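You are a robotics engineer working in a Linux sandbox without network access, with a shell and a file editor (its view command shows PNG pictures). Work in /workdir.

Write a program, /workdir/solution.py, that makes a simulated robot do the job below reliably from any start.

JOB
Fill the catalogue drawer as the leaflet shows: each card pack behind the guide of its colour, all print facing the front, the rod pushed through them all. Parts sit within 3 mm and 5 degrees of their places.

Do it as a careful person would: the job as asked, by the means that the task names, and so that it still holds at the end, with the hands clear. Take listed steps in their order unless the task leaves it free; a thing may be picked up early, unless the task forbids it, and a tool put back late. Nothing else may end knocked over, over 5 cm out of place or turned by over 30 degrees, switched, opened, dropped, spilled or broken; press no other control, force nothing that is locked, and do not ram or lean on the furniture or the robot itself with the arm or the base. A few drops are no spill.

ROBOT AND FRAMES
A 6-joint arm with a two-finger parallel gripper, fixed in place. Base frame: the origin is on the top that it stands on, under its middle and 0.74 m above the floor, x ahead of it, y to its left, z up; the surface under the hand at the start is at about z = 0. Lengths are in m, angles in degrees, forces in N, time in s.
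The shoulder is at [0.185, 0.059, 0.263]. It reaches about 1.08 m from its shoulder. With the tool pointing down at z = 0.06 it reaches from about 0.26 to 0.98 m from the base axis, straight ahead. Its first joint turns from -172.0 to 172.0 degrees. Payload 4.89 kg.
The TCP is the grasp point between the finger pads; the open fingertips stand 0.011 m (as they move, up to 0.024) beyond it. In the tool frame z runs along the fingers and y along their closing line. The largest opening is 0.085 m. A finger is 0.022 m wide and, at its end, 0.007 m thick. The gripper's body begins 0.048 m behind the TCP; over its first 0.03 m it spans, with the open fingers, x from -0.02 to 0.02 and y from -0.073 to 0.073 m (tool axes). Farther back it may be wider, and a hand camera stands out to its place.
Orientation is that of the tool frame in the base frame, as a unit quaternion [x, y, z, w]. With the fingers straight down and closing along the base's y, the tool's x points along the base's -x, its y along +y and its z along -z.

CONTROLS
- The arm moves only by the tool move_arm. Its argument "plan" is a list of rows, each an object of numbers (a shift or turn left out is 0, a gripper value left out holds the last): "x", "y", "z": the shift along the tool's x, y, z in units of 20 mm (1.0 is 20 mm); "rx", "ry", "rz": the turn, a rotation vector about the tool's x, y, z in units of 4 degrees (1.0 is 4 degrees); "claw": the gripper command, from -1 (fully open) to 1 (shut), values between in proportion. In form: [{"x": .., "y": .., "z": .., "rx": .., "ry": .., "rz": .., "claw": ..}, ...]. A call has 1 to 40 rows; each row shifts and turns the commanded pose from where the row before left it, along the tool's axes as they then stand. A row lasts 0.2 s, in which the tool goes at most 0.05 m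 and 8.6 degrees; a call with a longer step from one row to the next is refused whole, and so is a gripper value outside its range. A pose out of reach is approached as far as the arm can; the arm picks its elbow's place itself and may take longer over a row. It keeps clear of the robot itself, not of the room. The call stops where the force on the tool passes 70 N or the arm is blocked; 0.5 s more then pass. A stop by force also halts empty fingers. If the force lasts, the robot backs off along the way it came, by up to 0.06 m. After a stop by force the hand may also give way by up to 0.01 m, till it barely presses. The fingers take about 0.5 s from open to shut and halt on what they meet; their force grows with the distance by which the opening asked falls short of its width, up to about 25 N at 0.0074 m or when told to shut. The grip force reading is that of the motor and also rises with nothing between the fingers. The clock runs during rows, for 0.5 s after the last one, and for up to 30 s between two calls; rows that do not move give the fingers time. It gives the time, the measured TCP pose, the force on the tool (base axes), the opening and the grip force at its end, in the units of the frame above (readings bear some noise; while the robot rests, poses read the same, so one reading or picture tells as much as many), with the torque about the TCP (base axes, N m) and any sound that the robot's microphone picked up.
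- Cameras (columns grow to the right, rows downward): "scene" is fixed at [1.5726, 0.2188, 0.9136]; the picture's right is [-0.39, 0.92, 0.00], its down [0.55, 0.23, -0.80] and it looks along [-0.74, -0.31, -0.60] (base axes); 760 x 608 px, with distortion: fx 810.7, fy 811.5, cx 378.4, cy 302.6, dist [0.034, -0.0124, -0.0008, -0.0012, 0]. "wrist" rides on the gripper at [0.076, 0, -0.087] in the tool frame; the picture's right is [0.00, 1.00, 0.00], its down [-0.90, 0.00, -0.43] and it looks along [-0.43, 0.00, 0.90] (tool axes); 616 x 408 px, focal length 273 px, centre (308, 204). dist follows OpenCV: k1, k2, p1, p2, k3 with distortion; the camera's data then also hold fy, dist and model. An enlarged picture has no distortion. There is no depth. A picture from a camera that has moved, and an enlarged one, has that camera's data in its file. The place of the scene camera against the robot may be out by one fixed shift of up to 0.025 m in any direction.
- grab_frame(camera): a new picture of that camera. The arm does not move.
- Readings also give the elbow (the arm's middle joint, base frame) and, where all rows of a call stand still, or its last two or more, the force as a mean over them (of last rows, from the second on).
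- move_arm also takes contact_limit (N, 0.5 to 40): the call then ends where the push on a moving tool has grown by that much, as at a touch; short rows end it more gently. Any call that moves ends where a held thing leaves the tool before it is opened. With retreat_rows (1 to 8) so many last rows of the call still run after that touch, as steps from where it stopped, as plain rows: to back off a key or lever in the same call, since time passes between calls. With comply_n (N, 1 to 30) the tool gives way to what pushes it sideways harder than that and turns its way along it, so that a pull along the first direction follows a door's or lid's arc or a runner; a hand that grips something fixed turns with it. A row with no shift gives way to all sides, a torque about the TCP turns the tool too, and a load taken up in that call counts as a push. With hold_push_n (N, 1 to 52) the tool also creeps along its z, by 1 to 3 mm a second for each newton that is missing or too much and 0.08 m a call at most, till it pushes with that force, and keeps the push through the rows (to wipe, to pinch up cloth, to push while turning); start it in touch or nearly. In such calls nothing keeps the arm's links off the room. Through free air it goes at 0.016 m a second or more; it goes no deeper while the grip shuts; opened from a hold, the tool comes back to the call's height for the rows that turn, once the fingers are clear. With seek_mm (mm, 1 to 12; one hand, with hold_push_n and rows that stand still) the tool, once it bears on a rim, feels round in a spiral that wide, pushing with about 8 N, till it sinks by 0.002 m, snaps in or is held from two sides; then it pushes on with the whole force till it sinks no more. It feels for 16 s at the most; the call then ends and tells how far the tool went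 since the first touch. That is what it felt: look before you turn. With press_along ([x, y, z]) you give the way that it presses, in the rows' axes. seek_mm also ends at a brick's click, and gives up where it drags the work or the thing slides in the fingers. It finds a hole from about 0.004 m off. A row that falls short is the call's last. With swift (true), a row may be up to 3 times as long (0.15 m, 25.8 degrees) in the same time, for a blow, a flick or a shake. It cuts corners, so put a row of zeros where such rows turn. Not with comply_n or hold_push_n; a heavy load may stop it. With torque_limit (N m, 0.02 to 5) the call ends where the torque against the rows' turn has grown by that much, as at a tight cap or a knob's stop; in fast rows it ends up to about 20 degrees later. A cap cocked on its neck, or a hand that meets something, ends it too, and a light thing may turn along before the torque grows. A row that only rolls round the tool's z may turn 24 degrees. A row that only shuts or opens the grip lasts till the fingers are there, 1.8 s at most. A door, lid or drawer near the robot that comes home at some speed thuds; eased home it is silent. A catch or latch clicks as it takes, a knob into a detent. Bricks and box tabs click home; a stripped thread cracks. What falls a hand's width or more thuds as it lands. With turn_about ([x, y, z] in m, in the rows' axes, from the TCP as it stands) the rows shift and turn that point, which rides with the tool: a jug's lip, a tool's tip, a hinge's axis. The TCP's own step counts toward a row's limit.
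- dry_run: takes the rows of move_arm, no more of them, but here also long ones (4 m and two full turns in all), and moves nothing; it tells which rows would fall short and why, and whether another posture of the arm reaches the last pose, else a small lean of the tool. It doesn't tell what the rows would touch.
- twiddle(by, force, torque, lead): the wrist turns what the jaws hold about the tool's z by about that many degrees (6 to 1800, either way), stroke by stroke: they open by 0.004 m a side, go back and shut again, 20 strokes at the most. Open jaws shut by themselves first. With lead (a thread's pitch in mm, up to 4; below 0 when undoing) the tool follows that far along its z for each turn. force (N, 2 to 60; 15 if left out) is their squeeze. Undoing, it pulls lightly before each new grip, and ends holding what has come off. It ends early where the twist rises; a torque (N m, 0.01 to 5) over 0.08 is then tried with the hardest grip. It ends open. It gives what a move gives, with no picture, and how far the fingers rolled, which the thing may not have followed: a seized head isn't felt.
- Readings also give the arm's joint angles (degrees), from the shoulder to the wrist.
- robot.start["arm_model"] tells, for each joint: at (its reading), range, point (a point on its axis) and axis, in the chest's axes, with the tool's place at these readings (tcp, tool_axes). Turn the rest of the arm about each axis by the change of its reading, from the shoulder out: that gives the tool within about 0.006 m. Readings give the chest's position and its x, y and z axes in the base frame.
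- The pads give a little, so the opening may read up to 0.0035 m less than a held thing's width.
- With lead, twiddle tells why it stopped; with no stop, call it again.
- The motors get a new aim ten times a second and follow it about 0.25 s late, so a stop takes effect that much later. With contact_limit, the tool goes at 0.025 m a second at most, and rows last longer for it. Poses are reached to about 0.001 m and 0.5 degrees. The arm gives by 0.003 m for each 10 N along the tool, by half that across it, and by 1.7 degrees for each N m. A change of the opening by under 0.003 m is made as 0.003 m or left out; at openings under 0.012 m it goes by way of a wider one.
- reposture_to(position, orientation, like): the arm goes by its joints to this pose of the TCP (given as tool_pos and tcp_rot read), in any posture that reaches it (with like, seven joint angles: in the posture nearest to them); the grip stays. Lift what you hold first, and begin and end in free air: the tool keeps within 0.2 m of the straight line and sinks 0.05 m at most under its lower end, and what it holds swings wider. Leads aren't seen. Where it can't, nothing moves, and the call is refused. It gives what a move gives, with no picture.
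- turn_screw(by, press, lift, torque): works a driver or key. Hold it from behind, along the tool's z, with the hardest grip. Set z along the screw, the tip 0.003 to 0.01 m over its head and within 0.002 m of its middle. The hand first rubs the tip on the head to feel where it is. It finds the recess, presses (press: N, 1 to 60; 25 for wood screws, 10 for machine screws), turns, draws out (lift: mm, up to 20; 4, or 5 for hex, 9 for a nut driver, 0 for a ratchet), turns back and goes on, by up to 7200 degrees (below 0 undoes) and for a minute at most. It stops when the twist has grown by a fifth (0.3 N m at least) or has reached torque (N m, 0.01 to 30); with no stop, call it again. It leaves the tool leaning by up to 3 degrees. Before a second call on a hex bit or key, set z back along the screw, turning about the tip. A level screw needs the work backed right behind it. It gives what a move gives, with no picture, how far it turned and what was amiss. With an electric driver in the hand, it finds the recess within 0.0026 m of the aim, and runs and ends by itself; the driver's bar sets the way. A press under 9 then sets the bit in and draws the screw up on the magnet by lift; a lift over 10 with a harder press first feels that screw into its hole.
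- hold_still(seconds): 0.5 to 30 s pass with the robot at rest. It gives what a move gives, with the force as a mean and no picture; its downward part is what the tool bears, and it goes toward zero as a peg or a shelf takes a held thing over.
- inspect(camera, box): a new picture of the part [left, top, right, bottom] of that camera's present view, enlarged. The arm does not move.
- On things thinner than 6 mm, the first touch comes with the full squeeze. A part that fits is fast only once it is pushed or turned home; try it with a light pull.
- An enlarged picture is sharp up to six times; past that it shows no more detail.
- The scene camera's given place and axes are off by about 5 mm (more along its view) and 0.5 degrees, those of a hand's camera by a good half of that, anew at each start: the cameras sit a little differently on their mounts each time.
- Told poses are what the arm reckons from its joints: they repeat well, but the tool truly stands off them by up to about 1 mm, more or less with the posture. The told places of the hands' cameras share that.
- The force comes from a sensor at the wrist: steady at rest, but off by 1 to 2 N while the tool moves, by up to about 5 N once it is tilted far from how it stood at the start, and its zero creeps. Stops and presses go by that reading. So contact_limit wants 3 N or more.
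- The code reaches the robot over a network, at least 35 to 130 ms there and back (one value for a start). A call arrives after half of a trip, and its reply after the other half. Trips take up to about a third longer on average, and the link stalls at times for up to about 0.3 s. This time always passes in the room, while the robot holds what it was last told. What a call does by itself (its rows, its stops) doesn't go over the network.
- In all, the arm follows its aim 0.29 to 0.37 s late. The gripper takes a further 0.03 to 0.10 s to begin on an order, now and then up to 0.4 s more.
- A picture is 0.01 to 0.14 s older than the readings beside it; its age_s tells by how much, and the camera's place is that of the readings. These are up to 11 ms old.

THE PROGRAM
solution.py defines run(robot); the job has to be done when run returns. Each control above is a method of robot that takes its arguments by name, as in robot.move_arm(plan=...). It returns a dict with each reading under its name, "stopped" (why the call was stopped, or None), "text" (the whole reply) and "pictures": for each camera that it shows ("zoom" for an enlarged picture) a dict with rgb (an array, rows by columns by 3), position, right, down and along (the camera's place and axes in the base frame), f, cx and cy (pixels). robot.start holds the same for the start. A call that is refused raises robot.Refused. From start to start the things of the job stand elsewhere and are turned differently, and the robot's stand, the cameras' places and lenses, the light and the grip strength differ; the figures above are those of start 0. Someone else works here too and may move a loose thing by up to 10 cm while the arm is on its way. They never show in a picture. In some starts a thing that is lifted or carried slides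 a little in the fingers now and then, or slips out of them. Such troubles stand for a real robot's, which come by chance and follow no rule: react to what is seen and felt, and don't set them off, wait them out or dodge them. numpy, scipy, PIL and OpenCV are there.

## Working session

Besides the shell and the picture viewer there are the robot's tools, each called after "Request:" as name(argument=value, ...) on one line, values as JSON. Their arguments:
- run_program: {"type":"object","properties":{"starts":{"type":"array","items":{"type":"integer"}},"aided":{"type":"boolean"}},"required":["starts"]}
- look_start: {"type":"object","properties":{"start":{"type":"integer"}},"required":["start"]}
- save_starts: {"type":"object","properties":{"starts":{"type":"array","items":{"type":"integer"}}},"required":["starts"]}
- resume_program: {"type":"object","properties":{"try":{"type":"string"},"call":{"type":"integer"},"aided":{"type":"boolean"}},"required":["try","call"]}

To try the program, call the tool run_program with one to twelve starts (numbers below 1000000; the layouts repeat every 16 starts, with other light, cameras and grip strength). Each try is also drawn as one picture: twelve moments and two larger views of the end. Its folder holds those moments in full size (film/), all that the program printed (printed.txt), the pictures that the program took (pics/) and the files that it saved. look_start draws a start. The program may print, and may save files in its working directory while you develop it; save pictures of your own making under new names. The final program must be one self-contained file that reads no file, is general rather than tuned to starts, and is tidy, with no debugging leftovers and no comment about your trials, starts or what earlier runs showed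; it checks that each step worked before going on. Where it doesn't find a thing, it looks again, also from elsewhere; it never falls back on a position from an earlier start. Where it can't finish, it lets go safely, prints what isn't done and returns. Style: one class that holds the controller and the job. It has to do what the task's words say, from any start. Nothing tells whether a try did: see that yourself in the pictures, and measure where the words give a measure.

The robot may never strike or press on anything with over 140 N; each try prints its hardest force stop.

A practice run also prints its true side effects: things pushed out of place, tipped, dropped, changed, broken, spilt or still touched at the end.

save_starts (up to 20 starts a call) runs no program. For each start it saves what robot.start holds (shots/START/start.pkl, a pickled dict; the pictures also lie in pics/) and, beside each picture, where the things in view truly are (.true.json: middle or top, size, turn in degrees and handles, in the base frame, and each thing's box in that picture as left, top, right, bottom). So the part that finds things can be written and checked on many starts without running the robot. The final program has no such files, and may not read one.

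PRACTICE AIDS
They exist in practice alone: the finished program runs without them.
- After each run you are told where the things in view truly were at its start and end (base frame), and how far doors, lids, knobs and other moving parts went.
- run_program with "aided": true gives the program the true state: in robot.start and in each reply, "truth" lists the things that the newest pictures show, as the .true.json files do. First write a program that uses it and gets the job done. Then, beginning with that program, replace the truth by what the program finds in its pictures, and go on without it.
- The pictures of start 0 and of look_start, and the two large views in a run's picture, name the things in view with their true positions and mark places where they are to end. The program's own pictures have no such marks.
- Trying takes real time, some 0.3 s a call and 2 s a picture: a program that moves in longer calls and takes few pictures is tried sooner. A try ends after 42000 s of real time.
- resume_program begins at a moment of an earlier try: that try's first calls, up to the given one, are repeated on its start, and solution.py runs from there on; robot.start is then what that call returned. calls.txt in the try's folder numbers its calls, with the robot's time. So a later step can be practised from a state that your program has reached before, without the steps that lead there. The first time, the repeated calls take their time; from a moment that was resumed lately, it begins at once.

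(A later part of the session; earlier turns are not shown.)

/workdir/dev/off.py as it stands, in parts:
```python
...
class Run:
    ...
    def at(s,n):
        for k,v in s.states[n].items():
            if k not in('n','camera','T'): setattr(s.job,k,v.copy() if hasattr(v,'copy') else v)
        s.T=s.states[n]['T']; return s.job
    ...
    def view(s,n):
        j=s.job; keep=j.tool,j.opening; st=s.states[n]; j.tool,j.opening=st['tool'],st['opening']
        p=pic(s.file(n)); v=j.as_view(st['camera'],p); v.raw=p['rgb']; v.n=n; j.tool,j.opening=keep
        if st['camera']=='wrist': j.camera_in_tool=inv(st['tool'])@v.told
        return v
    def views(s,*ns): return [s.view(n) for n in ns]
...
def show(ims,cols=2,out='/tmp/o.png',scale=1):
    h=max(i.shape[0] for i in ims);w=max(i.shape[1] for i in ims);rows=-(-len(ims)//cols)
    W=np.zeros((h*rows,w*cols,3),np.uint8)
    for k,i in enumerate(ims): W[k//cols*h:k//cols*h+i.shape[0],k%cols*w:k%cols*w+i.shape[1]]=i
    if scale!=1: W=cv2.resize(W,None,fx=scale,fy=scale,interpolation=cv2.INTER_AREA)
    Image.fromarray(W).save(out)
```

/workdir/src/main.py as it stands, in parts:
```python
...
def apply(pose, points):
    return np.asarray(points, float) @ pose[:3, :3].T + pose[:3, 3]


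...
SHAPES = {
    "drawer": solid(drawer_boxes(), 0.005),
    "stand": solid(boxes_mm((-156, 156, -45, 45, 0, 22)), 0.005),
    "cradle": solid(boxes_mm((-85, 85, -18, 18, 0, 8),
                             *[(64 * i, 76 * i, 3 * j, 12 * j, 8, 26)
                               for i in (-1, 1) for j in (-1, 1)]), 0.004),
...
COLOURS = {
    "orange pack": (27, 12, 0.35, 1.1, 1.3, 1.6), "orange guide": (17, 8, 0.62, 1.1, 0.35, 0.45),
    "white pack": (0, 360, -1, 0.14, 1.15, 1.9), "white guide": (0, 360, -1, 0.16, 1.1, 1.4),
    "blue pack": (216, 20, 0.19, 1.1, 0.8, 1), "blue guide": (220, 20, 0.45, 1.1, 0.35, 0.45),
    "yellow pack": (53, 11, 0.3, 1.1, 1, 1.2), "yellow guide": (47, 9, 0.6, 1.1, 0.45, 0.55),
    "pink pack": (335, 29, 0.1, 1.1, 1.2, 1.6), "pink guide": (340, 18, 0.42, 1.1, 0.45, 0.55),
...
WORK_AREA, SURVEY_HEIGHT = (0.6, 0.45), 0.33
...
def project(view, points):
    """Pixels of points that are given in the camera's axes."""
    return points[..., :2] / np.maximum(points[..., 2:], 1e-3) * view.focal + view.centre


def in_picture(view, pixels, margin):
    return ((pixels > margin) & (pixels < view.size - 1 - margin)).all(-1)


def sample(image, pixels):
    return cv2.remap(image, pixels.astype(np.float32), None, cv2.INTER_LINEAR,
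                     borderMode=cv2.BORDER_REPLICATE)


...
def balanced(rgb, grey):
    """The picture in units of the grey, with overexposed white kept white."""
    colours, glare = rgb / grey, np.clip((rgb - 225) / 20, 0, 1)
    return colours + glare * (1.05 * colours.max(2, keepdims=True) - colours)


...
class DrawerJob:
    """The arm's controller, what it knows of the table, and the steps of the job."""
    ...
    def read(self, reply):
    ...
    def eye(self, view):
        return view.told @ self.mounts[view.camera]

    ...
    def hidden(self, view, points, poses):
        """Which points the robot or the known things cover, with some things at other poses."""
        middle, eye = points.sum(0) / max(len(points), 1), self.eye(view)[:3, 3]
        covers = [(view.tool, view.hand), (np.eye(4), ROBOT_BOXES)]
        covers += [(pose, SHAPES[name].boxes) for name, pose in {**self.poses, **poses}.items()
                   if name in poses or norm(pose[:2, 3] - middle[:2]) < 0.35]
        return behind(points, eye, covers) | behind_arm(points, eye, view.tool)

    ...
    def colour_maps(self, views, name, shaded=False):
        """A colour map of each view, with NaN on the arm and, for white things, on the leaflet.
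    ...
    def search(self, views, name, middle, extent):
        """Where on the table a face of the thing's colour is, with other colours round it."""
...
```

Request:
run_program(starts=[316,500,501,502,503,504,505,506,507,512,513,514], aided=true)

```text
start 316: the program ran to its end; ended at 801 s after 448 calls; force stops 0; side effects: none; picture: runs/090_start316/film.png
truly, at the start (base frame, m): catalogue drawer middle [0.464, -0.369, 0.044], turned -178.0 degrees; green card pack middle [0.669, -0.331, 0.038], turned 179.0 degrees; green guide board middle [0.054, -0.414, 0.053], turned -168.0 degrees; pink card pack middle [0.873, -0.219, 0.038], turned -163.0 degrees; pink guide board middle [0.204, -0.352, 0.053], turned -168.0 degrees; yellow card pack middle [0.715, -0.415, 0.038], turned 137.0 degrees; yellow guide board middle [0.217, -0.411, 0.053], turned -168.0 degrees; blue card pack middle [0.886, -0.443, 0.038], turned -154.0 degrees; blue guide board middle [0.048, -0.385, 0.053], turned -168.0 degrees; white card pack middle [0.617, -0.167, 0.038], turned 16.0 degrees; white guide board middle [0.06, -0.443, 0.053], turned -168.0 degrees; orange card pack middle [0.819, -0.299, 0.038], turned -16.0 degrees; orange guide board middle [0.21, -0.382, 0.053], turned -168.0 degrees; brass drawer rod middle [0.272, -0.094, 0.022], turned 147.0 degrees; leaflet middle [0.523, -0.603, 0.133], turned -180.0 degrees; slotted stand middle [0.132, -0.398, 0.011], turned -168.0 degrees
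truly, at the end (base frame, m): catalogue drawer middle [0.461, -0.402, 0.044], turned -166.0 degrees; green card pack middle [0.391, -0.421, 0.044], turned -75.0 degrees; green guide board middle [0.375, -0.424, 0.054], turned -76.0 degrees; pink card pack middle [0.423, -0.412, 0.044], turned -76.0 degrees; pink guide board middle [0.407, -0.416, 0.054], turned -76.0 degrees; yellow card pack middle [0.455, -0.404, 0.044], turned -76.0 degrees; yellow guide board middle [0.439, -0.407, 0.054], turned -76.0 degrees; blue card pack middle [0.488, -0.396, 0.044], turned -76.0 degrees; blue guide board middle [0.472, -0.401, 0.054], turned -76.0 degrees; white card pack middle [0.519, -0.388, 0.044], turned -75.0 degrees; white guide board middle [0.504, -0.392, 0.054], turned -76.0 degrees; orange card pack middle [0.551, -0.379, 0.044], turned -75.0 degrees; orange guide board middle [0.535, -0.384, 0.054], turned -76.0 degrees; leaflet middle [0.523, -0.603, 0.133], turned -180.0 degrees; slotted stand middle [0.132, -0.398, 0.011], turned -168.0 degrees; rod cradle middle [0.255, -0.082, 0.013], turned 147.0 degrees
Trying again: the green guide slipped out of the fingers.
The drawer is filled.

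start 500: the program ran to its end; ended at 942 s after 512 calls; force stops 0; side effects: none; picture: runs/090_start500/film.png
truly, at the start (base frame, m): catalogue drawer middle [0.5, -0.284, 0.044], turned 177.0 degrees; green card pack middle [0.731, -0.289, 0.038], turned 176.0 degrees; green guide board middle [0.116, -0.293, 0.053], turned 165.0 degrees; pink card pack middle [0.84, -0.071, 0.038], turned -68.0 degrees; pink guide board middle [0.279, -0.307, 0.053], turned 165.0 degrees; yellow card pack middle [0.7, -0.364, 0.038], turned 179.0 degrees; yellow guide board middle [0.263, -0.365, 0.053], turned 165.0 degrees; blue card pack middle [0.853, -0.461, 0.038], turned 18.0 degrees; blue guide board middle [0.124, -0.264, 0.053], turned 165.0 degrees; white card pack middle [0.713, -0.196, 0.038], turned 176.0 degrees; white guide board middle [0.108, -0.322, 0.053], turned 165.0 degrees; orange card pack middle [0.904, -0.247, 0.038], turned -175.0 degrees; orange guide board middle [0.271, -0.336, 0.053], turned 165.0 degrees; brass drawer rod middle [0.334, -0.037, 0.022], turned 157.0 degrees; rod cradle middle [0.316, -0.029, 0.013], turned 157.0 degrees
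truly, at the end (base frame, m): catalogue drawer middle [0.497, -0.27, 0.044], turned 171.0 degrees; green card pack middle [0.426, -0.258, 0.044], turned -99.0 degrees; green guide board middle [0.411, -0.256, 0.054], turned -99.0 degrees; pink card pack middle [0.459, -0.263, 0.044], turned -99.0 degrees; pink guide board middle [0.442, -0.262, 0.054], turned -99.0 degrees; yellow card pack middle [0.491, -0.268, 0.044], turned -99.0 degrees; yellow guide board middle [0.476, -0.266, 0.054], turned -99.0 degrees; blue card pack middle [0.524, -0.274, 0.044], turned -99.0 degrees; blue guide board middle [0.508, -0.272, 0.054], turned -99.0 degrees; white card pack middle [0.557, -0.279, 0.044], turned -100.0 degrees; white guide board middle [0.54, -0.278, 0.054], turned -99.0 degrees; orange card pack middle [0.59, -0.285, 0.044], turned -99.0 degrees; orange guide board middle [0.573, -0.283, 0.054], turned -99.0 degrees; leaflet middle [0.5, -0.547, 0.133], turned 179.0 degrees; rod cradle middle [0.316, -0.029, 0.013], turned 157.0 degrees; slotted stand middle [0.194, -0.314, 0.011], turned 165.0 degrees
Trying again: the blue pack met something on its way down.
Trying again: the rod slipped out of the fingers.
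The drawer is filled.

start 501: the program ran to its end; ended at 736 s after 409 calls; force stops 0; side effects: none; picture: runs/090_start501/film.png
truly, at the start (base frame, m): catalogue drawer middle [0.486, -0.33, 0.044], turned 175.0 degrees; green card pack middle [0.752, -0.359, 0.038], turned -179.0 degrees; green guide board middle [0.102, -0.348, 0.053], turned 178.0 degrees; pink card pack middle [0.828, -0.147, 0.038], turned -17.0 degrees; pink guide board middle [0.263, -0.324, 0.053], turned 178.0 degrees; yellow card pack middle [0.736, -0.412, 0.038], turned 174.0 degrees; yellow guide board middle [0.261, -0.384, 0.053], turned 178.0 degrees; blue card pack middle [0.888, -0.5, 0.038], turned -178.0 degrees; blue guide board middle [0.103, -0.318, 0.053], turned 178.0 degrees; white card pack middle [0.717, -0.241, 0.038], turned 36.0 degrees; white guide board middle [0.101, -0.378, 0.053], turned 178.0 degrees; orange card pack middle [0.897, -0.324, 0.038], turned 13.0 degrees; orange guide board middle [0.262, -0.354, 0.053], turned 178.0 degrees; brass drawer rod middle [0.369, -0.134, 0.022], turned 158.0 degrees; rod cradle middle [0.35, -0.126, 0.013], turned 158.0 degrees
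truly, at the end (base frame, m): catalogue drawer middle [0.484, -0.312, 0.044], turned 168.0 degrees; green card pack middle [0.413, -0.296, 0.044], turned -103.0 degrees; green guide board middle [0.398, -0.293, 0.054], turned -102.0 degrees; pink card pack middle [0.446, -0.304, 0.044], turned -102.0 degrees; pink guide board middle [0.43, -0.3, 0.054], turned -102.0 degrees; yellow card pack middle [0.478, -0.31, 0.044], turned -101.0 degrees; yellow guide board middle [0.462, -0.308, 0.054], turned -102.0 degrees; blue card pack middle [0.51, -0.319, 0.044], turned -102.0 degrees; blue guide board middle [0.495, -0.314, 0.054], turned -102.0 degrees; white card pack middle [0.543, -0.325, 0.044], turned -103.0 degrees; white guide board middle [0.526, -0.321, 0.054], turned -102.0 degrees; orange card pack middle [0.574, -0.332, 0.044], turned -102.0 degrees; orange guide board middle [0.559, -0.328, 0.054], turned -102.0 degrees; rod cradle middle [0.35, -0.126, 0.013], turned 158.0 degrees; leaflet middle [0.483, -0.601, 0.133], turned -179.0 degrees; slotted stand middle [0.182, -0.351, 0.011], turned 178.0 degrees
The drawer is filled.

start 502: the program ran to its end; ended at 798 s after 446 calls; force stops 0; side effects: none; picture: runs/090_start502/film.png
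truly, at the start (base frame, m): catalogue drawer middle [0.462, -0.324, 0.044], turned 153.0 degrees; green card pack middle [0.733, -0.283, 0.038], turned -178.0 degrees; green guide board middle [0.057, -0.279, 0.053], turned 165.0 degrees; pink card pack middle [0.9, -0.142, 0.038], turned -146.0 degrees; pink guide board middle [0.219, -0.292, 0.053], turned 165.0 degrees; yellow card pack middle [0.724, -0.38, 0.038], turned 17.0 degrees; yellow guide board middle [0.203, -0.35, 0.053], turned 165.0 degrees; blue card pack middle [0.92, -0.353, 0.038], turned 173.0 degrees; blue guide board middle [0.065, -0.25, 0.053], turned 165.0 degrees; white card pack middle [0.642, -0.118, 0.038], turned -178.0 degrees; white guide board middle [0.049, -0.308, 0.053], turned 165.0 degrees; orange card pack middle [0.87, -0.235, 0.038], turned -175.0 degrees; orange guide board middle [0.211, -0.321, 0.053], turned 165.0 degrees; brass drawer rod middle [0.298, -0.065, 0.022], turned 162.0 degrees; rod cradle middle [0.279, -0.058, 0.013], turned 162.0 degrees
truly, at the end (base frame, m): catalogue drawer middle [0.462, -0.324, 0.044], turned 153.0 degrees; green card pack middle [0.397, -0.291, 0.044], turned -116.0 degrees; green guide board middle [0.383, -0.284, 0.054], turned -117.0 degrees; pink card pack middle [0.427, -0.306, 0.044], turned -117.0 degrees; pink guide board middle [0.412, -0.299, 0.054], turned -117.0 degrees; yellow card pack middle [0.457, -0.32, 0.044], turned -116.0 degrees; yellow guide board middle [0.441, -0.314, 0.054], turned -117.0 degrees; blue card pack middle [0.486, -0.336, 0.044], turned -116.0 degrees; blue guide board middle [0.472, -0.328, 0.054], turned -117.0 degrees; white card pack middle [0.515, -0.35, 0.044], turned -116.0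 degrees; white guide board middle [0.501, -0.343, 0.054], turned -117.0 degrees; orange card pack middle [0.545, -0.365, 0.044], turned -117.0 degrees; orange guide board middle [0.53, -0.358, 0.054], turned -117.0 degrees; leaflet middle [0.54, -0.569, 0.133], turned 180.0 degrees; rod cradle middle [0.279, -0.058, 0.013], turned 162.0 degrees; slotted stand middle [0.134, -0.3, 0.011], turned 165.0 degrees
While making room for the rod: the stand isn't where it was.
While making room for the rod: the stand isn't where it was.
Trying again: the yellow pack isn't where it was.
The drawer is filled.

start 503: the program ran to its end; ended at 740 s after 409 calls; force stops 0; side effects: none; picture: runs/090_start503/film.png
truly, at the start (base frame, m): catalogue drawer middle [0.461, -0.358, 0.044], turned 179.0 degrees; green card pack middle [0.704, -0.363, 0.038], turned -164.0 degrees; green guide board middle [0.075, -0.402, 0.053], turned 164.0 degrees; pink card pack middle [0.823, -0.171, 0.038], turned -177.0 degrees; pink guide board middle [0.237, -0.416, 0.053], turned 164.0 degrees; yellow card pack middle [0.676, -0.459, 0.038], turned -172.0 degrees; yellow guide board middle [0.221, -0.474, 0.053], turned 164.0 degrees; blue card pack middle [0.855, -0.474, 0.038], turned 159.0 degrees; blue guide board middle [0.083, -0.373, 0.053], turned 164.0 degrees; white card pack middle [0.631, -0.18, 0.038], turned -156.0 degrees; white guide board middle [0.067, -0.431, 0.053], turned 164.0 degrees; orange card pack middle [0.851, -0.256, 0.038], turned -158.0 degrees; orange guide board middle [0.229, -0.445, 0.053], turned 164.0 degrees; brass drawer rod middle [0.288, -0.117, 0.022], turned -172.0 degrees; rod cradle middle [0.268, -0.119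, 0.013], turned -172.0 degrees
truly, at the end (base frame, m): catalogue drawer middle [0.459, -0.352, 0.044], turned 176.0 degrees; green card pack middle [0.388, -0.346, 0.044], turned -94.0 degrees; green guide board middle [0.371, -0.345, 0.054], turned -94.0 degrees; pink card pack middle [0.421, -0.349, 0.044], turned -94.0 degrees; pink guide board middle [0.404, -0.348, 0.054], turned -94.0 degrees; yellow card pack middle [0.453, -0.351, 0.044], turned -94.0 degrees; yellow guide board middle [0.437, -0.351, 0.054], turned -94.0 degrees; blue card pack middle [0.487, -0.355, 0.044], turned -94.0 degrees; blue guide board middle [0.471, -0.353, 0.054], turned -94.0 degrees; white card pack middle [0.518, -0.356, 0.044], turned -94.0 degrees; white guide board middle [0.503, -0.355, 0.054], turned -94.0 degrees; orange card pack middle [0.553, -0.358, 0.044], turned -94.0 degrees; orange guide board middle [0.536, -0.358, 0.054], turned -94.0 degrees; brass drawer rod middle [0.449, -0.352, 0.017], turned 176.0 degrees; rod cradle middle [0.268, -0.12, 0.013], turned -172.0 degrees; leaflet middle [0.555, -0.606, 0.133], turned -178.0 degrees
The drawer is filled.

start 504: the program ran to its end; ended at 711 s after 398 calls; force stops 0; side effects: none; picture: runs/090_start504/film.png
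truly, at the start (base frame, m): catalogue drawer middle [0.434, -0.346, 0.044], turned -168.0 degrees; green card pack middle [0.65, -0.328, 0.038], turned -177.0 degrees; green guide board middle [0.002, -0.33, 0.053], turned -177.0 degrees; pink card pack middle [0.776, -0.162, 0.038], turned -168.0 degrees; pink guide board middle [0.16, -0.291, 0.053], turned -177.0 degrees; yellow card pack middle [0.712, -0.427, 0.038], turned -81.0 degrees; yellow guide board middle [0.163, -0.351, 0.053], turned -177.0 degrees; blue card pack middle [0.835, -0.456, 0.038], turned 167.0 degrees; blue guide board middle [0.0, -0.3, 0.053], turned -177.0 degrees; white card pack middle [0.574, -0.146, 0.038], turned 146.0 degrees; white guide board middle [0.003, -0.36, 0.053], turned -177.0 degrees; orange card pack middle [0.856, -0.263, 0.038], turned -161.0 degrees; orange guide board middle [0.161, -0.321, 0.053], turned -177.0 degrees; brass drawer rod middle [0.332, -0.07, 0.022], turned 168.0 degrees; rod cradle middle [0.313, -0.065, 0.013], turned 168.0 degrees
truly, at the end (base frame, m): catalogue drawer middle [0.434, -0.35, 0.044], turned -167.0 degrees; green card pack middle [0.364, -0.366, 0.044], turned -76.0 degrees; green guide board middle [0.349, -0.37, 0.054], turned -77.0 degrees; pink card pack middle [0.396, -0.359, 0.044], turned -76.0 degrees; pink guide board middle [0.38, -0.364, 0.054], turned -77.0 degrees; yellow card pack middle [0.428, -0.351, 0.044], turned -76.0 degrees; yellow guide board middle [0.412, -0.356, 0.054], turned -77.0 degrees; blue card pack middle [0.461, -0.345, 0.044], turned -76.0 degrees; blue guide board middle [0.445, -0.347, 0.054], turned -77.0 degrees; white card pack middle [0.492, -0.336, 0.044], turned -77.0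 degrees; white guide board middle [0.477, -0.34, 0.054], turned -77.0 degrees; orange card pack middle [0.524, -0.328, 0.044], turned -77.0 degrees; orange guide board middle [0.509, -0.333, 0.054], turned -77.0 degrees; brass drawer rod middle [0.424, -0.352, 0.017], turned -166.0 degrees; rod cradle middle [0.313, -0.065, 0.013], turned 168.0 degrees; leaflet middle [0.489, -0.61, 0.133], turned 178.0 degrees
The drawer is filled.

start 505: the program ran to its end; ended at 706 s after 398 calls; force stops 0; side effects: none; picture: runs/090_start505/film.png
truly, at the start (base frame, m): catalogue drawer middle [0.504, -0.377, 0.044], turned -171.0 degrees; green card pack middle [0.721, -0.361, 0.038], turned 172.0 degrees; green guide board middle [0.071, -0.43, 0.053], turned -179.0 degrees; pink card pack middle [0.795, -0.24, 0.038], turned 80.0 degrees; pink guide board middle [0.23, -0.397, 0.053], turned -179.0 degrees; yellow card pack middle [0.736, -0.444, 0.038], turned -176.0 degrees; yellow guide board middle [0.232, -0.457, 0.053], turned -179.0 degrees; blue card pack middle [0.886, -0.491, 0.038], turned -145.0 degrees; blue guide board middle [0.071, -0.4, 0.053], turned -179.0 degrees; white card pack middle [0.656, -0.156, 0.038], turned 66.0 degrees; white guide board middle [0.072, -0.46, 0.053], turned -179.0 degrees; orange card pack middle [0.902, -0.301, 0.038], turned -175.0 degrees; orange guide board middle [0.231, -0.427, 0.053], turned -179.0 degrees; brass drawer rod middle [0.318, -0.146, 0.022], turned -168.0 degrees; leaflet middle [0.55, -0.618, 0.133], turned 179.0 degrees; rod cradle middle [0.299, -0.15, 0.013], turned -168.0 degrees
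truly, at the end (base frame, m): catalogue drawer middle [0.495, -0.353, 0.044], turned 179.0 degrees; green card pack middle [0.423, -0.353, 0.044], turned -92.0 degrees; green guide board middle [0.407, -0.352, 0.054], turned -91.0 degrees; pink card pack middle [0.456, -0.352, 0.044], turned -92.0 degrees; pink guide board middle [0.44, -0.352, 0.054], turned -91.0 degrees; yellow card pack middle [0.489, -0.353, 0.044], turned -92.0 degrees; yellow guide board middle [0.472, -0.352, 0.054], turned -91.0 degrees; blue card pack middle [0.522, -0.354, 0.044], turned -91.0 degrees; blue guide board middle [0.506, -0.352, 0.054], turned -91.0 degrees; white card pack middle [0.554, -0.353, 0.044], turned -92.0 degrees; white guide board middle [0.539, -0.354, 0.054], turned -91.0 degrees; orange card pack middle [0.588, -0.355, 0.044], turned -92.0 degrees; orange guide board middle [0.571, -0.356, 0.054], turned -91.0 degrees; leaflet middle [0.55, -0.618, 0.133], turned 179.0 degrees; rod cradle middle [0.299, -0.15, 0.013], turned -168.0 degrees
The drawer is filled.

start 506: the program ran to its end; ended at 761 s after 438 calls; force stops 0; side effects: none; picture: runs/090_start506/film.png
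truly, at the start (base frame, m): catalogue drawer middle [0.447, -0.366, 0.044], turned 159.0 degrees; green card pack middle [0.674, -0.348, 0.038], turned 177.0 degrees; green guide board middle [0.024, -0.471, 0.053], turned -156.0 degrees; pink card pack middle [0.834, -0.147, 0.038], turned -178.0 degrees; pink guide board middle [0.158, -0.378, 0.053], turned -156.0 degrees; yellow card pack middle [0.681, -0.433, 0.038], turned -40.0 degrees; yellow guide board middle [0.182, -0.433, 0.053], turned -156.0 degrees; blue card pack middle [0.82, -0.531, 0.038], turned -164.0 degrees; blue guide board middle [0.012, -0.443, 0.053], turned -156.0 degrees; white card pack middle [0.649, -0.185, 0.038], turned 159.0 degrees; white guide board middle [0.036, -0.498, 0.053], turned -156.0 degrees; orange card pack middle [0.819, -0.442, 0.038], turned -156.0 degrees; orange guide board middle [0.17, -0.405, 0.053], turned -156.0 degrees; brass drawer rod middle [0.3, -0.128, 0.022], turned 162.0 degrees; leaflet middle [0.525, -0.597, 0.133], turned 180.0 degrees; rod cradle middle [0.281, -0.121, 0.013], turned 162.0 degrees
truly, at the end (base frame, m): catalogue drawer middle [0.447, -0.366, 0.044], turned 159.0 degrees; green card pack middle [0.379, -0.34, 0.044], turned -111.0 degrees; green guide board middle [0.365, -0.334, 0.054], turned -111.0 degrees; pink card pack middle [0.411, -0.352, 0.044], turned -111.0 degrees; pink guide board middle [0.395, -0.347, 0.054], turned -111.0 degrees; yellow card pack middle [0.441, -0.364, 0.044], turned -111.0 degrees; yellow guide board middle [0.426, -0.359, 0.054], turned -111.0 degrees; blue card pack middle [0.472, -0.376, 0.044], turned -111.0 degrees; blue guide board middle [0.457, -0.37, 0.054], turned -111.0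 degrees; white card pack middle [0.503, -0.388, 0.044], turned -111.0 degrees; white guide board middle [0.488, -0.382, 0.054], turned -111.0 degrees; orange card pack middle [0.534, -0.4, 0.044], turned -111.0 degrees; orange guide board middle [0.518, -0.395, 0.054], turned -111.0 degrees; leaflet middle [0.525, -0.597, 0.133], turned 180.0 degrees; rod cradle middle [0.28, -0.122, 0.013], turned 161.0 degrees
Trying again: the orange guide slipped out of the fingers.
Trying again: the yellow pack slipped out of the fingers.
The drawer is filled.

start 507: the program ran to its end; ended at 734 s after 412 calls; force stops 0; side effects: none; picture: runs/090_start507/film.png
truly, at the start (base frame, m): catalogue drawer middle [0.436, -0.365, 0.044], turned -179.0 degrees; green card pack middle [0.661, -0.366, 0.038], turned 175.0 degrees; green guide board middle [0.031, -0.438, 0.053], turned -177.0 degrees; pink card pack middle [0.811, -0.204, 0.038], turned -154.0 degrees; pink guide board middle [0.189, -0.399, 0.053], turned -177.0 degrees; yellow card pack middle [0.641, -0.413, 0.038], turned -180.0 degrees; yellow guide board middle [0.193, -0.459, 0.053], turned -177.0 degrees; blue card pack middle [0.831, -0.478, 0.038], turned 165.0 degrees; blue guide board middle [0.03, -0.408, 0.053], turned -177.0 degrees; white card pack middle [0.553, -0.175, 0.038], turned 82.0 degrees; white guide board middle [0.033, -0.468, 0.053], turned -177.0 degrees; orange card pack middle [0.849, -0.335, 0.038], turned 32.0 degrees; orange guide board middle [0.191, -0.429, 0.053], turned -177.0 degrees; brass drawer rod middle [0.269, -0.227, 0.022], turned 173.0 degrees; rod cradle middle [0.249, -0.224, 0.013], turned 173.0 degrees; leaflet middle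 [0.535, -0.58, 0.133], turned -178.0 degrees
truly, at the end (base frame, m): catalogue drawer middle [0.434, -0.354, 0.044], turned 177.0 degrees; green card pack middle [0.362, -0.349, 0.044], turned -93.0 degrees; green guide board middle [0.346, -0.35, 0.054], turned -93.0 degrees; pink card pack middle [0.395, -0.353, 0.044], turned -93.0 degrees; pink guide board middle [0.378, -0.352, 0.054], turned -93.0 degrees; yellow card pack middle [0.427, -0.354, 0.044], turned -92.0 degrees; yellow guide board middle [0.412, -0.354, 0.054], turned -93.0 degrees; blue card pack middle [0.462, -0.357, 0.044], turned -93.0 degrees; blue guide board middle [0.444, -0.356, 0.054], turned -93.0 degrees; white card pack middle [0.494, -0.358, 0.044], turned -93.0 degrees; white guide board middle [0.477, -0.358, 0.054], turned -93.0 degrees; orange card pack middle [0.527, -0.359, 0.044], turned -93.0 degrees; orange guide board middle [0.51, -0.358, 0.054], turned -93.0 degrees; rod cradle middle [0.249, -0.224, 0.013], turned 173.0 degrees; leaflet middle [0.535, -0.58, 0.133], turned -178.0 degrees; slotted stand middle [0.111, -0.433, 0.011], turned -177.0 degrees
The drawer is filled.

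start 512: the program ran to its end; ended at 883 s after 493 calls; force stops 0; side effects: none; picture: runs/090_start512/film.png
truly, at the start (base frame, m): catalogue drawer middle [0.495, -0.215, 0.044], turned 180.0 degrees; green card pack middle [0.719, -0.214, 0.038], turned -180.0 degrees; green guide board middle [0.118, -0.299, 0.053], turned -178.0 degrees; pink card pack middle [0.86, -0.043, 0.038], turned 143.0 degrees; pink guide board middle [0.277, -0.263, 0.053], turned -178.0 degrees; yellow card pack middle [0.746, -0.355, 0.038], turned 166.0 degrees; yellow guide board middle [0.279, -0.323, 0.053], turned -178.0 degrees; blue card pack middle [0.921, -0.413, 0.038], turned 158.0 degrees; blue guide board middle [0.117, -0.269, 0.053], turned -178.0 degrees; white card pack middle [0.573, -0.096, 0.038], turned -11.0 degrees; white guide board middle [0.119, -0.329, 0.053], turned -178.0 degrees; orange card pack middle [0.922, -0.194, 0.038], turned 146.0 degrees; orange guide board middle [0.278, -0.293, 0.053], turned -178.0 degrees; brass drawer rod middle [0.352, -0.052, 0.022], turned 167.0 degrees; rod cradle middle [0.332, -0.047, 0.013], turned 167.0 degrees; slotted stand middle [0.198, -0.296, 0.011], turned -178.0 degrees
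truly, at the end (base frame, m): catalogue drawer middle [0.495, -0.215, 0.044], turned 180.0 degrees; green card pack middle [0.424, -0.216, 0.044], turned -90.0 degrees; green guide board middle [0.407, -0.214, 0.054], turned -90.0 degrees; pink card pack middle [0.456, -0.215, 0.044], turned -90.0 degrees; pink guide board middle [0.44, -0.215, 0.054], turned -90.0 degrees; yellow card pack middle [0.49, -0.215, 0.044], turned -90.0 degrees; yellow guide board middle [0.473, -0.216, 0.054], turned -90.0 degrees; blue card pack middle [0.522, -0.216, 0.044], turned -90.0 degrees; blue guide board middle [0.506, -0.215, 0.054], turned -90.0 degrees; white card pack middle [0.555, -0.215, 0.044], turned -90.0 degrees; white guide board middle [0.539, -0.215, 0.054], turned -90.0 degrees; orange card pack middle [0.588, -0.215, 0.044], turned -90.0 degrees; orange guide board middle [0.571, -0.215, 0.054], turned -90.0 degrees; rod cradle middle [0.332, -0.047, 0.013], turned 167.0 degrees; leaflet middle [0.546, -0.515, 0.133], turned -178.0 degrees; slotted stand middle [0.198, -0.296, 0.011], turned -178.0 degrees
While making room for the rod: the stand isn't where it was.
While making room for the rod: the stand isn't where it was.
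While making room for the rod: the stand isn't where it was.
Trying again: the orange pack slipped out of the fingers.
Trying again: the yellow pack isn't where it was.
The drawer is filled.

start 513: the program ran to its end; ended at 765 s after 415 calls; force stops 0; side effects: none; picture: runs/090_start513/film.png
truly, at the start (base frame, m): catalogue drawer middle [0.492, -0.298, 0.044], turned 177.0 degrees; green card pack middle [0.694, -0.292, 0.038], turned 177.0 degrees; green guide board middle [0.116, -0.338, 0.053], turned 178.0 degrees; pink card pack middle [0.916, -0.124, 0.038], turned -147.0 degrees; pink guide board middle [0.277, -0.314, 0.053], turned 178.0 degrees; yellow card pack middle [0.722, -0.377, 0.038], turned 152.0 degrees; yellow guide board middle [0.274, -0.374, 0.053], turned 178.0 degrees; blue card pack middle [0.863, -0.368, 0.038], turned -27.0 degrees; blue guide board middle [0.117, -0.308, 0.053], turned 178.0 degrees; white card pack middle [0.73, -0.165, 0.038], turned -179.0 degrees; white guide board middle [0.114, -0.368, 0.053], turned 178.0 degrees; orange card pack middle [0.857, -0.264, 0.038], turned -160.0 degrees; orange guide board middle [0.275, -0.344, 0.053], turned 178.0 degrees; brass drawer rod middle [0.335, -0.072, 0.022], turned -151.0 degrees; rod cradle middle [0.317, -0.082, 0.013], turned -151.0 degrees; slotted stand middle [0.196, -0.341, 0.011], turned 178.0 degrees
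truly, at the end (base frame, m): catalogue drawer middle [0.49, -0.287, 0.044], turned 172.0 degrees; green card pack middle [0.419, -0.278, 0.044], turned -98.0 degrees; green guide board middle [0.403, -0.274, 0.054], turned -98.0 degrees; pink card pack middle [0.452, -0.281, 0.044], turned -98.0 degrees; pink guide board middle [0.435, -0.278, 0.054], turned -98.0 degrees; yellow card pack middle [0.485, -0.286, 0.044], turned -98.0 degrees; yellow guide board middle [0.468, -0.284, 0.054], turned -98.0 degrees; blue card pack middle [0.516, -0.289, 0.044], turned -98.0 degrees; blue guide board middle [0.501, -0.289, 0.054], turned -98.0 degrees; white card pack middle [0.55, -0.295, 0.044], turned -98.0 degrees; white guide board middle [0.533, -0.293, 0.054], turned -98.0 degrees; orange card pack middle [0.583, -0.299, 0.044], turned -98.0 degrees; orange guide board middle [0.566, -0.296, 0.054], turned -98.0 degrees; leaflet middle [0.567, -0.56, 0.133], turned -177.0 degrees; rod cradle middle [0.317, -0.082, 0.013], turned -151.0 degrees; slotted stand middle [0.196, -0.341, 0.011], turned 178.0 degrees
The drawer is filled.

start 514: the program ran to its end; ended at 779 s after 450 calls; force stops 0; side effects: none; picture: runs/090_start514/film.png
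truly, at the start (base frame, m): catalogue drawer middle [0.462, -0.297, 0.044], turned 176.0 degrees; green card pack middle [0.677, -0.296, 0.038], turned 165.0 degrees; green guide board middle [0.081, -0.295, 0.053], turned 178.0 degrees; pink card pack middle [0.85, -0.113, 0.038], turned 58.0 degrees; pink guide board middle [0.242, -0.272, 0.053], turned 178.0 degrees; yellow card pack middle [0.667, -0.383, 0.038], turned 178.0 degrees; yellow guide board middle [0.239, -0.332, 0.053], turned 178.0 degrees; blue card pack middle [0.927, -0.363, 0.038], turned 170.0 degrees; blue guide board middle [0.082, -0.265, 0.053], turned 178.0 degrees; white card pack middle [0.681, -0.103, 0.038], turned 162.0 degrees; white guide board middle [0.079, -0.325, 0.053], turned 178.0 degrees; orange card pack middle [0.755, -0.204, 0.038], turned -176.0 degrees; orange guide board middle [0.24, -0.302, 0.053], turned 178.0 degrees; brass drawer rod middle [0.329, -0.045, 0.022], turned -156.0 degrees; rod cradle middle [0.31, -0.053, 0.013], turned -156.0 degrees; slotted stand middle [0.16, -0.299, 0.011], turned 178.0 degrees
truly, at the end (base frame, m): catalogue drawer middle [0.458, -0.266, 0.044], turned 164.0 degrees; green card pack middle [0.389, -0.244, 0.044], turned -106.0 degrees; green guide board middle [0.374, -0.241, 0.054], turned -106.0 degrees; pink card pack middle [0.42, -0.255, 0.044], turned -106.0 degrees; pink guide board middle [0.405, -0.25, 0.054], turned -106.0 degrees; yellow card pack middle [0.452, -0.264, 0.044], turned -106.0 degrees; yellow guide board middle [0.437, -0.26, 0.054], turned -106.0 degrees; blue card pack middle [0.485, -0.274, 0.044], turned -106.0 degrees; blue guide board middle [0.469, -0.268, 0.054], turned -106.0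 degrees; white card pack middle [0.516, -0.282, 0.044], turned -106.0 degrees; white guide board middle [0.5, -0.278, 0.054], turned -106.0 degrees; orange card pack middle [0.547, -0.291, 0.044], turned -106.0 degrees; orange guide board middle [0.531, -0.287, 0.054], turned -106.0 degrees; rod cradle middle [0.31, -0.053, 0.013], turned -156.0 degrees; leaflet middle [0.621, -0.535, 0.133], turned -175.0 degrees; slotted stand middle [0.16, -0.299, 0.011], turned 178.0 degrees
The drawer is filled.
```

```bash
cd /workdir; grep WORST runs/090_*/log.txt | cut -c10-; for s in 502 512; do grep ' stand \|calibrate' runs/090_start$s/log.txt | grep -v measure0 | cut -c1-150; done
```

```text
start316/log.txt:WORST blue guide [ 1.79  0.4  -0.5  -0.52] yaw 0.52
start500/log.txt:WORST green guide [ 0.1   1.37 -0.5   0.31] yaw 0.69
start501/log.txt:WORST blue pack [ 1.33 -0.11  0.    0.24] yaw 1.24
start502/log.txt:WORST yellow pack [-1.33 -0.26  0.    0.65] yaw 0.65
start503/log.txt:WORST blue guide [ 0.13  1.54 -0.5   0.16] yaw 0.16
start504/log.txt:WORST blue pack [1.44 0.42 0.   0.5 ] yaw 0.5
start505/log.txt:WORST green pack [ 1.89  0.02  0.   -0.5 ] yaw 0.5
start506/log.txt:WORST orange guide [ 1.48  0.18 -0.5   0.11] yaw 0.11
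start507/log.txt:WORST blue pack [1.5  1.12 0.   0.07] yaw 1.07
start512/log.txt:WORST green pack [1.12 1.   0.   0.09] yaw 0.09
start513/log.txt:WORST blue pack [-1.49 -0.97  0.   -0.32] yaw 0.32
start514/log.txt:WORST green pack [-1.92 -0.4   0.    0.17] yaw 0.17
calibrate wrist pics [13, 15, 17, 19] mount [ 1.51  1.47  0.87  0.24  0.11 -0.2 ] ERR [-0.4 -0.3 -0. ] yaw 0.4 tilt 0 cpu 8.0
calibrate scene pics [20] mount [  5.96  21.4  -13.59  -0.36   0.42  -0.15] ERR [-0.4 -0.3 -0. ] yaw 0.4 tilt 0 cpu 1.3
search stand score 0.64 at [ 817.93 -387.17    0.  ] ERR [683.9 -87.2  -0. ] yaw -157.6 tilt 0 cpu 0.4
measure stand pics [22, 24] match 0.16 moved [  9.5  -12.55  -0.13  -0.01  -0.03   5.29] ERR [695.  -98.4  -0.1] yaw -152.3 tilt 0 cpu 0.1
measure stand pics [22, 24] match 0.22 moved [ 6.98 49.18  0.05 -0.16  0.04 -2.17] ERR [684.5 -37.5   0. ] yaw -159.8 tilt 0 cpu 0.2
! locate_guides: RuntimeError("the stand isn't where it was")
search stand score 0.67 at [ 482.6  -435.98    0.  ] ERR [ 348.6 -136.     0. ] yaw -107.0 tilt 0 cpu 0.4
measure stand pics [38, 40] match 0.36 moved [-8.38 -9.08 -0.43  0.01 -0.02  4.97] ERR [ 351.9 -147.9   -0.4] yaw -102.0 tilt 0 cpu 0.1
measure stand pics [38, 40] match 0.25 moved [51.22 -8.29 -0.11  0.18 -0.04 15.01] ERR [382.8 -97.   -0.1] yaw -92.0 tilt 0 cpu 0.1
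! locate_guides: RuntimeError("the stand isn't where it was")
search stand score 0.64 at [ 128.46 -309.95    0.  ] ERR [-5.5 -9.9  0. ] yaw 5.4 tilt 0 cpu 0.3
measure stand pics [54, 56] match 0.77 moved [-3.31 -9.65 -0.07  0.2  -0.1  -5.59] ERR [-0.6 -1.  -0.1] yaw -0.2 tilt 0 cpu 0.1
calibrate wrist pics [13, 15, 17, 19] mount [ 1.89  2.25 -1.54  0.12 -0.29  0.3 ] ERR [ 0.  -0.2 -0. ] yaw -0.1 tilt 0 cpu 7.5
calibrate scene pics [20] mount [ 8.   -7.88 13.76 -0.31 -0.02 -0.34] ERR [ 0.  -0.2 -0. ] yaw -0.1 tilt 0 cpu 1.2
search stand score 0.71 at [ 830.22 -402.54    0.  ] ERR [ 632.2 -106.5   -0. ] yaw 161.3 tilt 0 cpu 0.4
measure stand pics [22, 24] match 0.13 moved [10.67 -1.25 -0.54 -0.03 -0.09  3.  ] ERR [ 642.1 -110.8   -0.5] yaw 164.3 tilt 0 cpu 0.1
measure stand pics [22, 24] match 0.15 moved [ 4.93 10.24 -0.27  0.07 -0.15 18.86] ERR [639.9 -98.2  -0.3] yaw -179.9 tilt 0 cpu 0.2
! locate_guides: RuntimeError("the stand isn't where it was")
search stand score 0.77 at [ 831.3 -402.2    0. ] ERR [ 633.3 -106.2   -0. ] yaw 159.0 tilt 0 cpu 0.4
measure stand pics [38, 40] match 0.12 moved [ 7.79 -1.8  -0.61 -0.04 -0.08  5.15] ERR [ 640.1 -110.4   -0.6] yaw 164.2 tilt 0 cpu 0.1
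measure stand pics [38, 40] match 0.18 moved [-13.06   3.24   0.09   0.05  -0.1   20.68] ERR [622.  -98.9   0.1] yaw 179.7 tilt 0 cpu 0.1
! locate_guides: RuntimeError("the stand isn't where it was")
search stand score 0.76 at [ 834.9  -398.34    0.  ] ERR [ 636.9 -102.3    0. ] yaw -16.9 tilt 0 cpu 0.4
measure stand pics [54, 56] match 0.15 moved [ 6.27  2.52  0.05 -0.03 -0.   14.98] ERR [ 630.2 -103.2    0.1] yaw -1.9 tilt 0 cpu 0.1
measure stand pics [54, 56] match 0.16 moved [ 3.25 -1.37 -0.09 -0.01 -0.02 16.71] ERR [ 634.1 -100.2   -0.1] yaw -0.2 tilt 0 cpu 0.2
! locate_guides: RuntimeError("the stand isn't where it was")
search stand score 0.77 at [ 186.69 -302.43    0.  ] ERR [-11.3  -6.4   0. ] yaw -177.0 tilt 0 cpu 0.3
measure stand pics [116, 118] match 0.79 moved [11.44  5.82  0.21  0.19  0.1  -2.8 ] ERR [-0.4  0.3  0.2] yaw -179.8 tilt 0 cpu 0.1
```

```bash
cd /workdir/dev; cat > t19.py <<'E'
from off import *
ims=[]
for d,lo,hi in(('090_start512',25,37),('090_start502',25,37)):
    r=Run(d); ns=[n for n in r.states if lo<=n<=hi]; print(ns); vs=r.views(*ns); j=r.at(ns[-1]); print(j.grey)
    ms=j.colour_maps(vs,'stand')
    for k in (0,1,4): ims.append(cv2.resize(vs[k].raw,(616,408)))
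    for k in (0,1,4): ims.append(cv2.resize(np.dstack([np.nan_to_num(ms[k],nan=.5)*255]*3).astype(np.uint8),(616,408)))
show(ims,3,scale=.7)
E
python3 t19.py
```

```text
[29, 31, 33, 35, 36]
{'wrist': array([128.05, 131.34, 137.79], dtype=float32), 'scene': array([130.78, 130.78, 133.03], dtype=float32)}
[29, 31, 33, 35, 36]
{'wrist': array([146.71, 146.27, 144.96], dtype=float32), 'scene': array([162.19, 157.56, 153.36], dtype=float32)}
```

View /tmp/o.png

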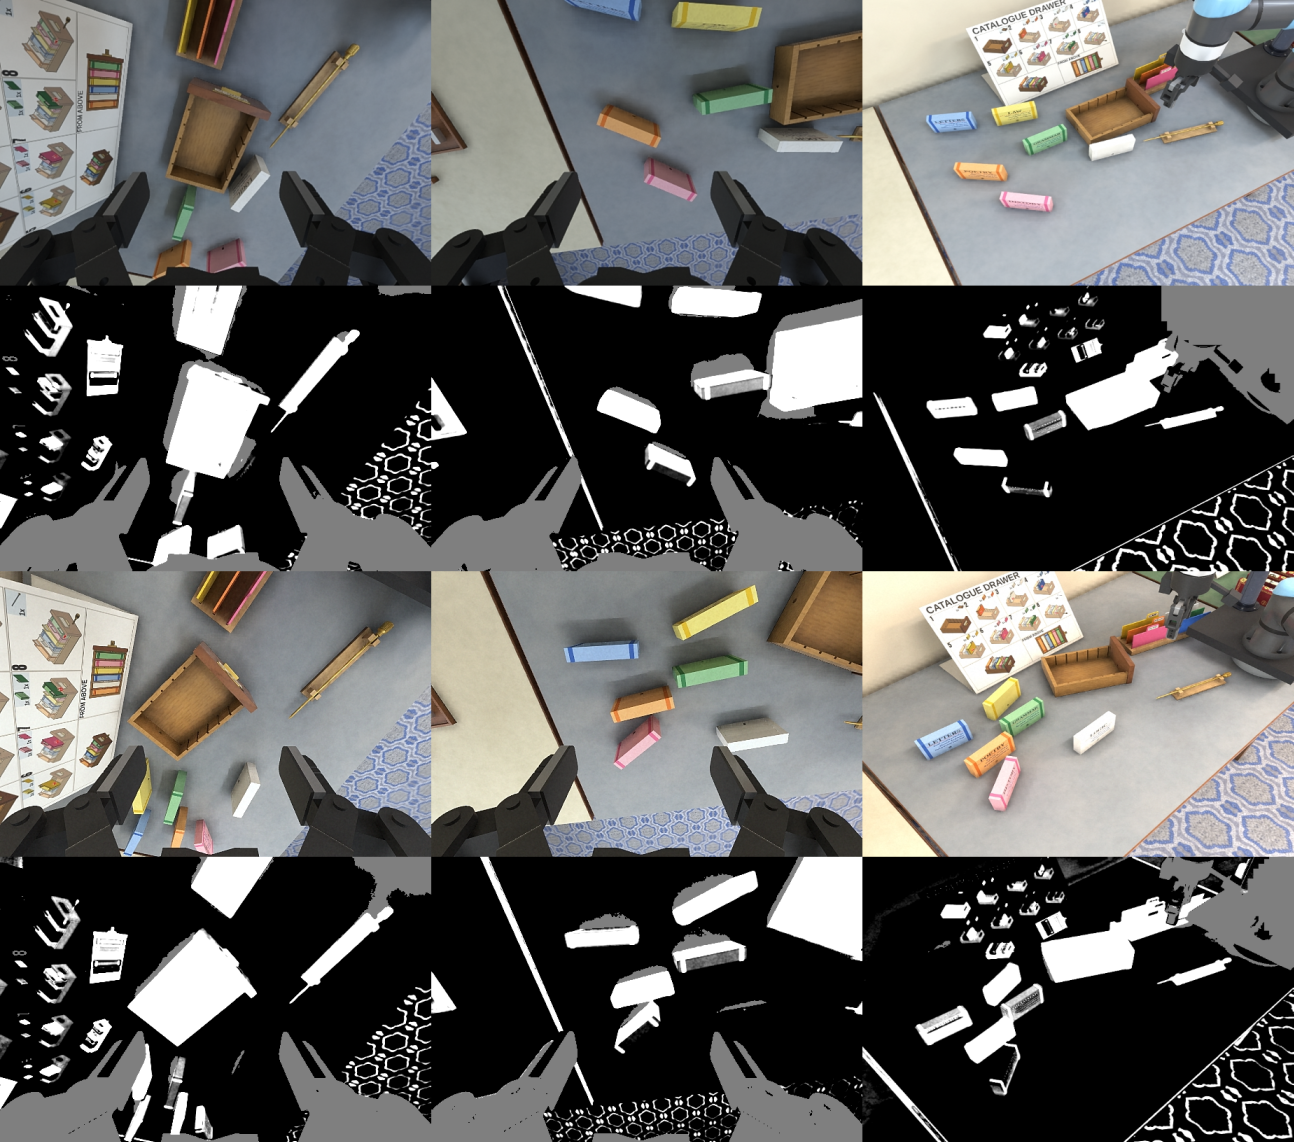

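```bash
cd /workdir/dev; nproc; cat > t20.py <<'E'
from off import *
import multiprocessing as mp,re
cv2.setNumThreads(1)
VAR=[(.25,1),(.25,2),(.25,3),(.35,1),(.42,1),(.35,2),(.42,2)]
def one(d):
    try:
        L=open('/workdir/runs/'+d+'/log.txt').read()
        if 'search stand' not in L or '> get_bearings' not in L: return
        r=Run(d); ns=sorted(r.states); ns=[n for n in ns if n>0][:5]; vs=r.views(*ns)
        n=min(n for n in r.states if 'cradle' in r.states[n]['poses']); j=r.at(n)
        t=r.true['stand']
    except Exception as e: return
    out=[]; base=DrawerJob.coloured; D=j.poses['drawer']
    for sat,pw in VAR:
        COLOURS['stand']=(0,360,sat,1.1,.18,.22); j.coloured=lambda *a:base(j,*a)**pw
        j.poses={'drawer':D}; p,s=j.search(vs,'stand',t[:2,3],(.04,.04))
        SHAPES['x']=SHAPES['stand']; j.poses={'drawer':D,'x':t}; q,f=j.search(vs,'stand',j.middle,WORK_AREA)
        if norm(q[:2,3]-t[:2,3])<.2: f=0
        out.append((s,f,norm(p[:2,3]-t[:2,3])*1e3))
    return d,np.array(out)
if __name__=='__main__':
    ds=[os.path.basename(os.path.dirname(f)) for f in sorted(glob.glob('/workdir/runs/*/states.pkl'))]; ds=[d for d in ds if int(d[:3])>=55]
    ds=list({d[4:]:d for d in ds}.values())
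    with mp.Pool(os.cpu_count()) as p: R=[x for x in p.map(one,ds,1) if x]
    A=np.array([x[1] for x in R]); print(len(A)); pickle.dump(R,open('/tmp/t20.pkl','wb'))
    for k,v in enumerate(VAR):
        a=A[:,k]; print(v,'true',np.sort(a[:,0])[[0,1,2,len(a)//2]],'false',np.sort(a[:,1])[[-1,-2,-3,len(a)//2]],'margin',np.sort(a[:,0]-a[:,1])[:6],'err',np.sort(a[:,2])[[-1,-3,len(a)//2]].round())
E
time OMP_NUM_THREADS=1 OPENBLAS_NUM_THREADS=1 python3 t20.py
```

```text
2
55
(0.25, 1) true [0.6  0.77 0.77 0.92] false [0.78 0.76 0.75 0.66] margin [-0.06  0.06  0.08  0.09  0.12  0.12] err [28. 14.  7.]
(0.25, 2) true [0.51 0.55 0.67 0.89] false [0.67 0.65 0.63 0.54] margin [-0.03  0.    0.08  0.17  0.18  0.18] err [56. 19.  8.]
(0.25, 3) true [0.45 0.51 0.65 0.85] false [0.61 0.59 0.58 0.48] margin [-0.05 -0.    0.12  0.17  0.18  0.18] err [56. 12.  7.]
(0.35, 1) true [0.68 0.74 0.78 0.91] false [0.71 0.67 0.65 0.  ] margin [0.08 0.17 0.17 0.19 0.24 0.25] err [42. 20.  7.]
(0.42, 1) true [0.65 0.67 0.72 0.83] false [0.65 0.62 0.6  0.  ] margin [0.09 0.12 0.2  0.21 0.21 0.25] err [46. 23. 10.]
(0.35, 2) true [0.4  0.46 0.56 0.86] false [0.58 0.58 0.54 0.  ] margin [-0.11  0.04  0.06  0.21  0.27  0.28] err [55. 25.  7.]
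(0.42, 2) true [0.24 0.37 0.44 0.74] false [0.53 0.49 0.49 0.  ] margin [-0.21 -0.1   0.08  0.16  0.23  0.25] err [42. 24. 11.]
real	1m27.486s
user	2m42.905s
sys	0m7.559s
```

```bash
cd /workdir; diff -r src src_v90 -x __pycache__ && echo same; cd dev; cat > t21.py <<'E'
from off import *
import multiprocessing as mp,re
cv2.setNumThreads(1)
def jobs():
    ds=[os.path.basename(os.path.dirname(f)) for f in sorted(glob.glob('/workdir/runs/*/states.pkl'))]
    for d in ds:
        if int(d[:3])<55 or not os.path.exists('/workdir/runs/'+d+'/log.txt'): continue
        L=open('/workdir/runs/'+d+'/log.txt').read()
        if 'search stand' in L and '> get_bearings' in L: yield d,0
    for d in('090_start512','090_start502'):
        for lo in(25,41): yield d,lo
def one(a):
    d,lo=a
    try:
        r=Run(d); ns=[n for n in sorted(r.states) if n>lo][:5]; vs=r.views(*ns)
        j=r.at(min(n for n in r.states if 'cradle' in r.states[n]['poses'])); t=r.true['stand']
    except Exception as e: return
    D=j.poses['drawer']; out=[]
    for sat in(.25,.35,.39):
        COLOURS['stand']=(0,360,sat,1.1,.18,.22)
        j.poses={'drawer':D}; p,s=j.search(vs,'stand',j.middle,WORK_AREA); out.append((s,norm(p[:2,3]-t[:2,3])*1e3))
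    return a,np.array(out)
if __name__=='__main__':
    with mp.Pool(2) as p: R=[x for x in p.map(one,list(jobs()),1) if x]
    A=np.array([x[1] for x in R]); print(len(A))
    for k in range(3): print('score',np.sort(A[:,k,0])[:4],'err',np.sort(A[:,k,1])[-8:].round(),np.median(A[:,k,1]).round())
    for a,o in R:
        if o[:,1].max()>30: print(a,o.ravel())
E
time OMP_NUM_THREADS=1 OPENBLAS_NUM_THREADS=1 python3 t21.py
```

```text
same
68
score [0.64 0.64 0.65 0.71] err [ 15.  15.  24. 643. 648. 648. 689. 695.] 8.0
score [0.64 0.66 0.67 0.68] err [15. 15. 15. 17. 21. 29. 43. 44.] 8.0
score [0.64 0.68 0.71 0.71] err [ 16.  16.  17.  18.  43.  47.  61. 193.] 8.0
('073_start214', 0) [ 0.83  6.39  0.83 21.04  0.8  61.25]
('087_start300', 0) [  0.83   7.28   0.8    8.08   0.74 192.8 ]
('090_start502', 0) [  0.64 688.87   0.68  42.58   0.71  46.77]
('090_start512', 25) [  0.78 642.87   0.66  17.27   0.71  15.72]
('090_start512', 41) [  0.77 648.15   0.75   5.39   0.73  13.1 ]
('090_start502', 25) [  0.65 695.08   0.64  44.01   0.64  42.56]
('090_start502', 41) [  0.64 648.45   0.67  11.83   0.68  12.5 ]
real	0m39.435s
user	1m13.764s
sys	0m2.981s
```

```bash
cd /workdir/dev; cat > t22.py <<'E'
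from off import *
# saturation of the (nearly) empty stand's wood in late pictures
res={'wrist':[],'scene':[]}
for f in sorted(glob.glob('/workdir/runs/*/states.pkl')):
    d=os.path.basename(os.path.dirname(f))
    if int(d[:3])<73: continue
    try: r=Run(d)
    except Exception: continue
    got=set()
    for n in sorted(r.states)[::-1]:
        st=r.states[n]
        if len(st['seated'])<12 or 'stand' not in st['poses'] or len(got)==2: break
        if st['camera'] in got: continue
        v=r.view(n); j=r.at(n); pts=apply(j.poses['stand'],[(x,y,.022) for x in np.linspace(-.15,.15,40) for y in(-.015,.015,-.039,.039)])
        px=project(v,apply(inv(j.eye(v)),pts)); ok=in_picture(v,px,2)&~j.hidden(v,pts,{})
        if ok.sum()<15: continue
        hsv=cv2.cvtColor(balanced(v.rgb,j.grey[v.camera]),cv2.COLOR_RGB2HSV)
        res[v.camera].append(np.median(sample(hsv,px[ok][None])[0],0)); got.add(v.camera)
for c in res: a=np.array(res[c]); print(c,len(a),'sat',np.sort(a[:,1])[:8],np.median(a[:,1]))
E
time python3 t22.py
```

```text
wrist 63 sat [0.36 0.38 0.38 0.39 0.39 0.4  0.4  0.4 ] 0.41929573
scene 56 sat [0.35 0.38 0.38 0.39 0.39 0.4  0.4  0.4 ] 0.42853293
real	0m9.372s
user	0m8.704s
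sys	0m0.379s
```

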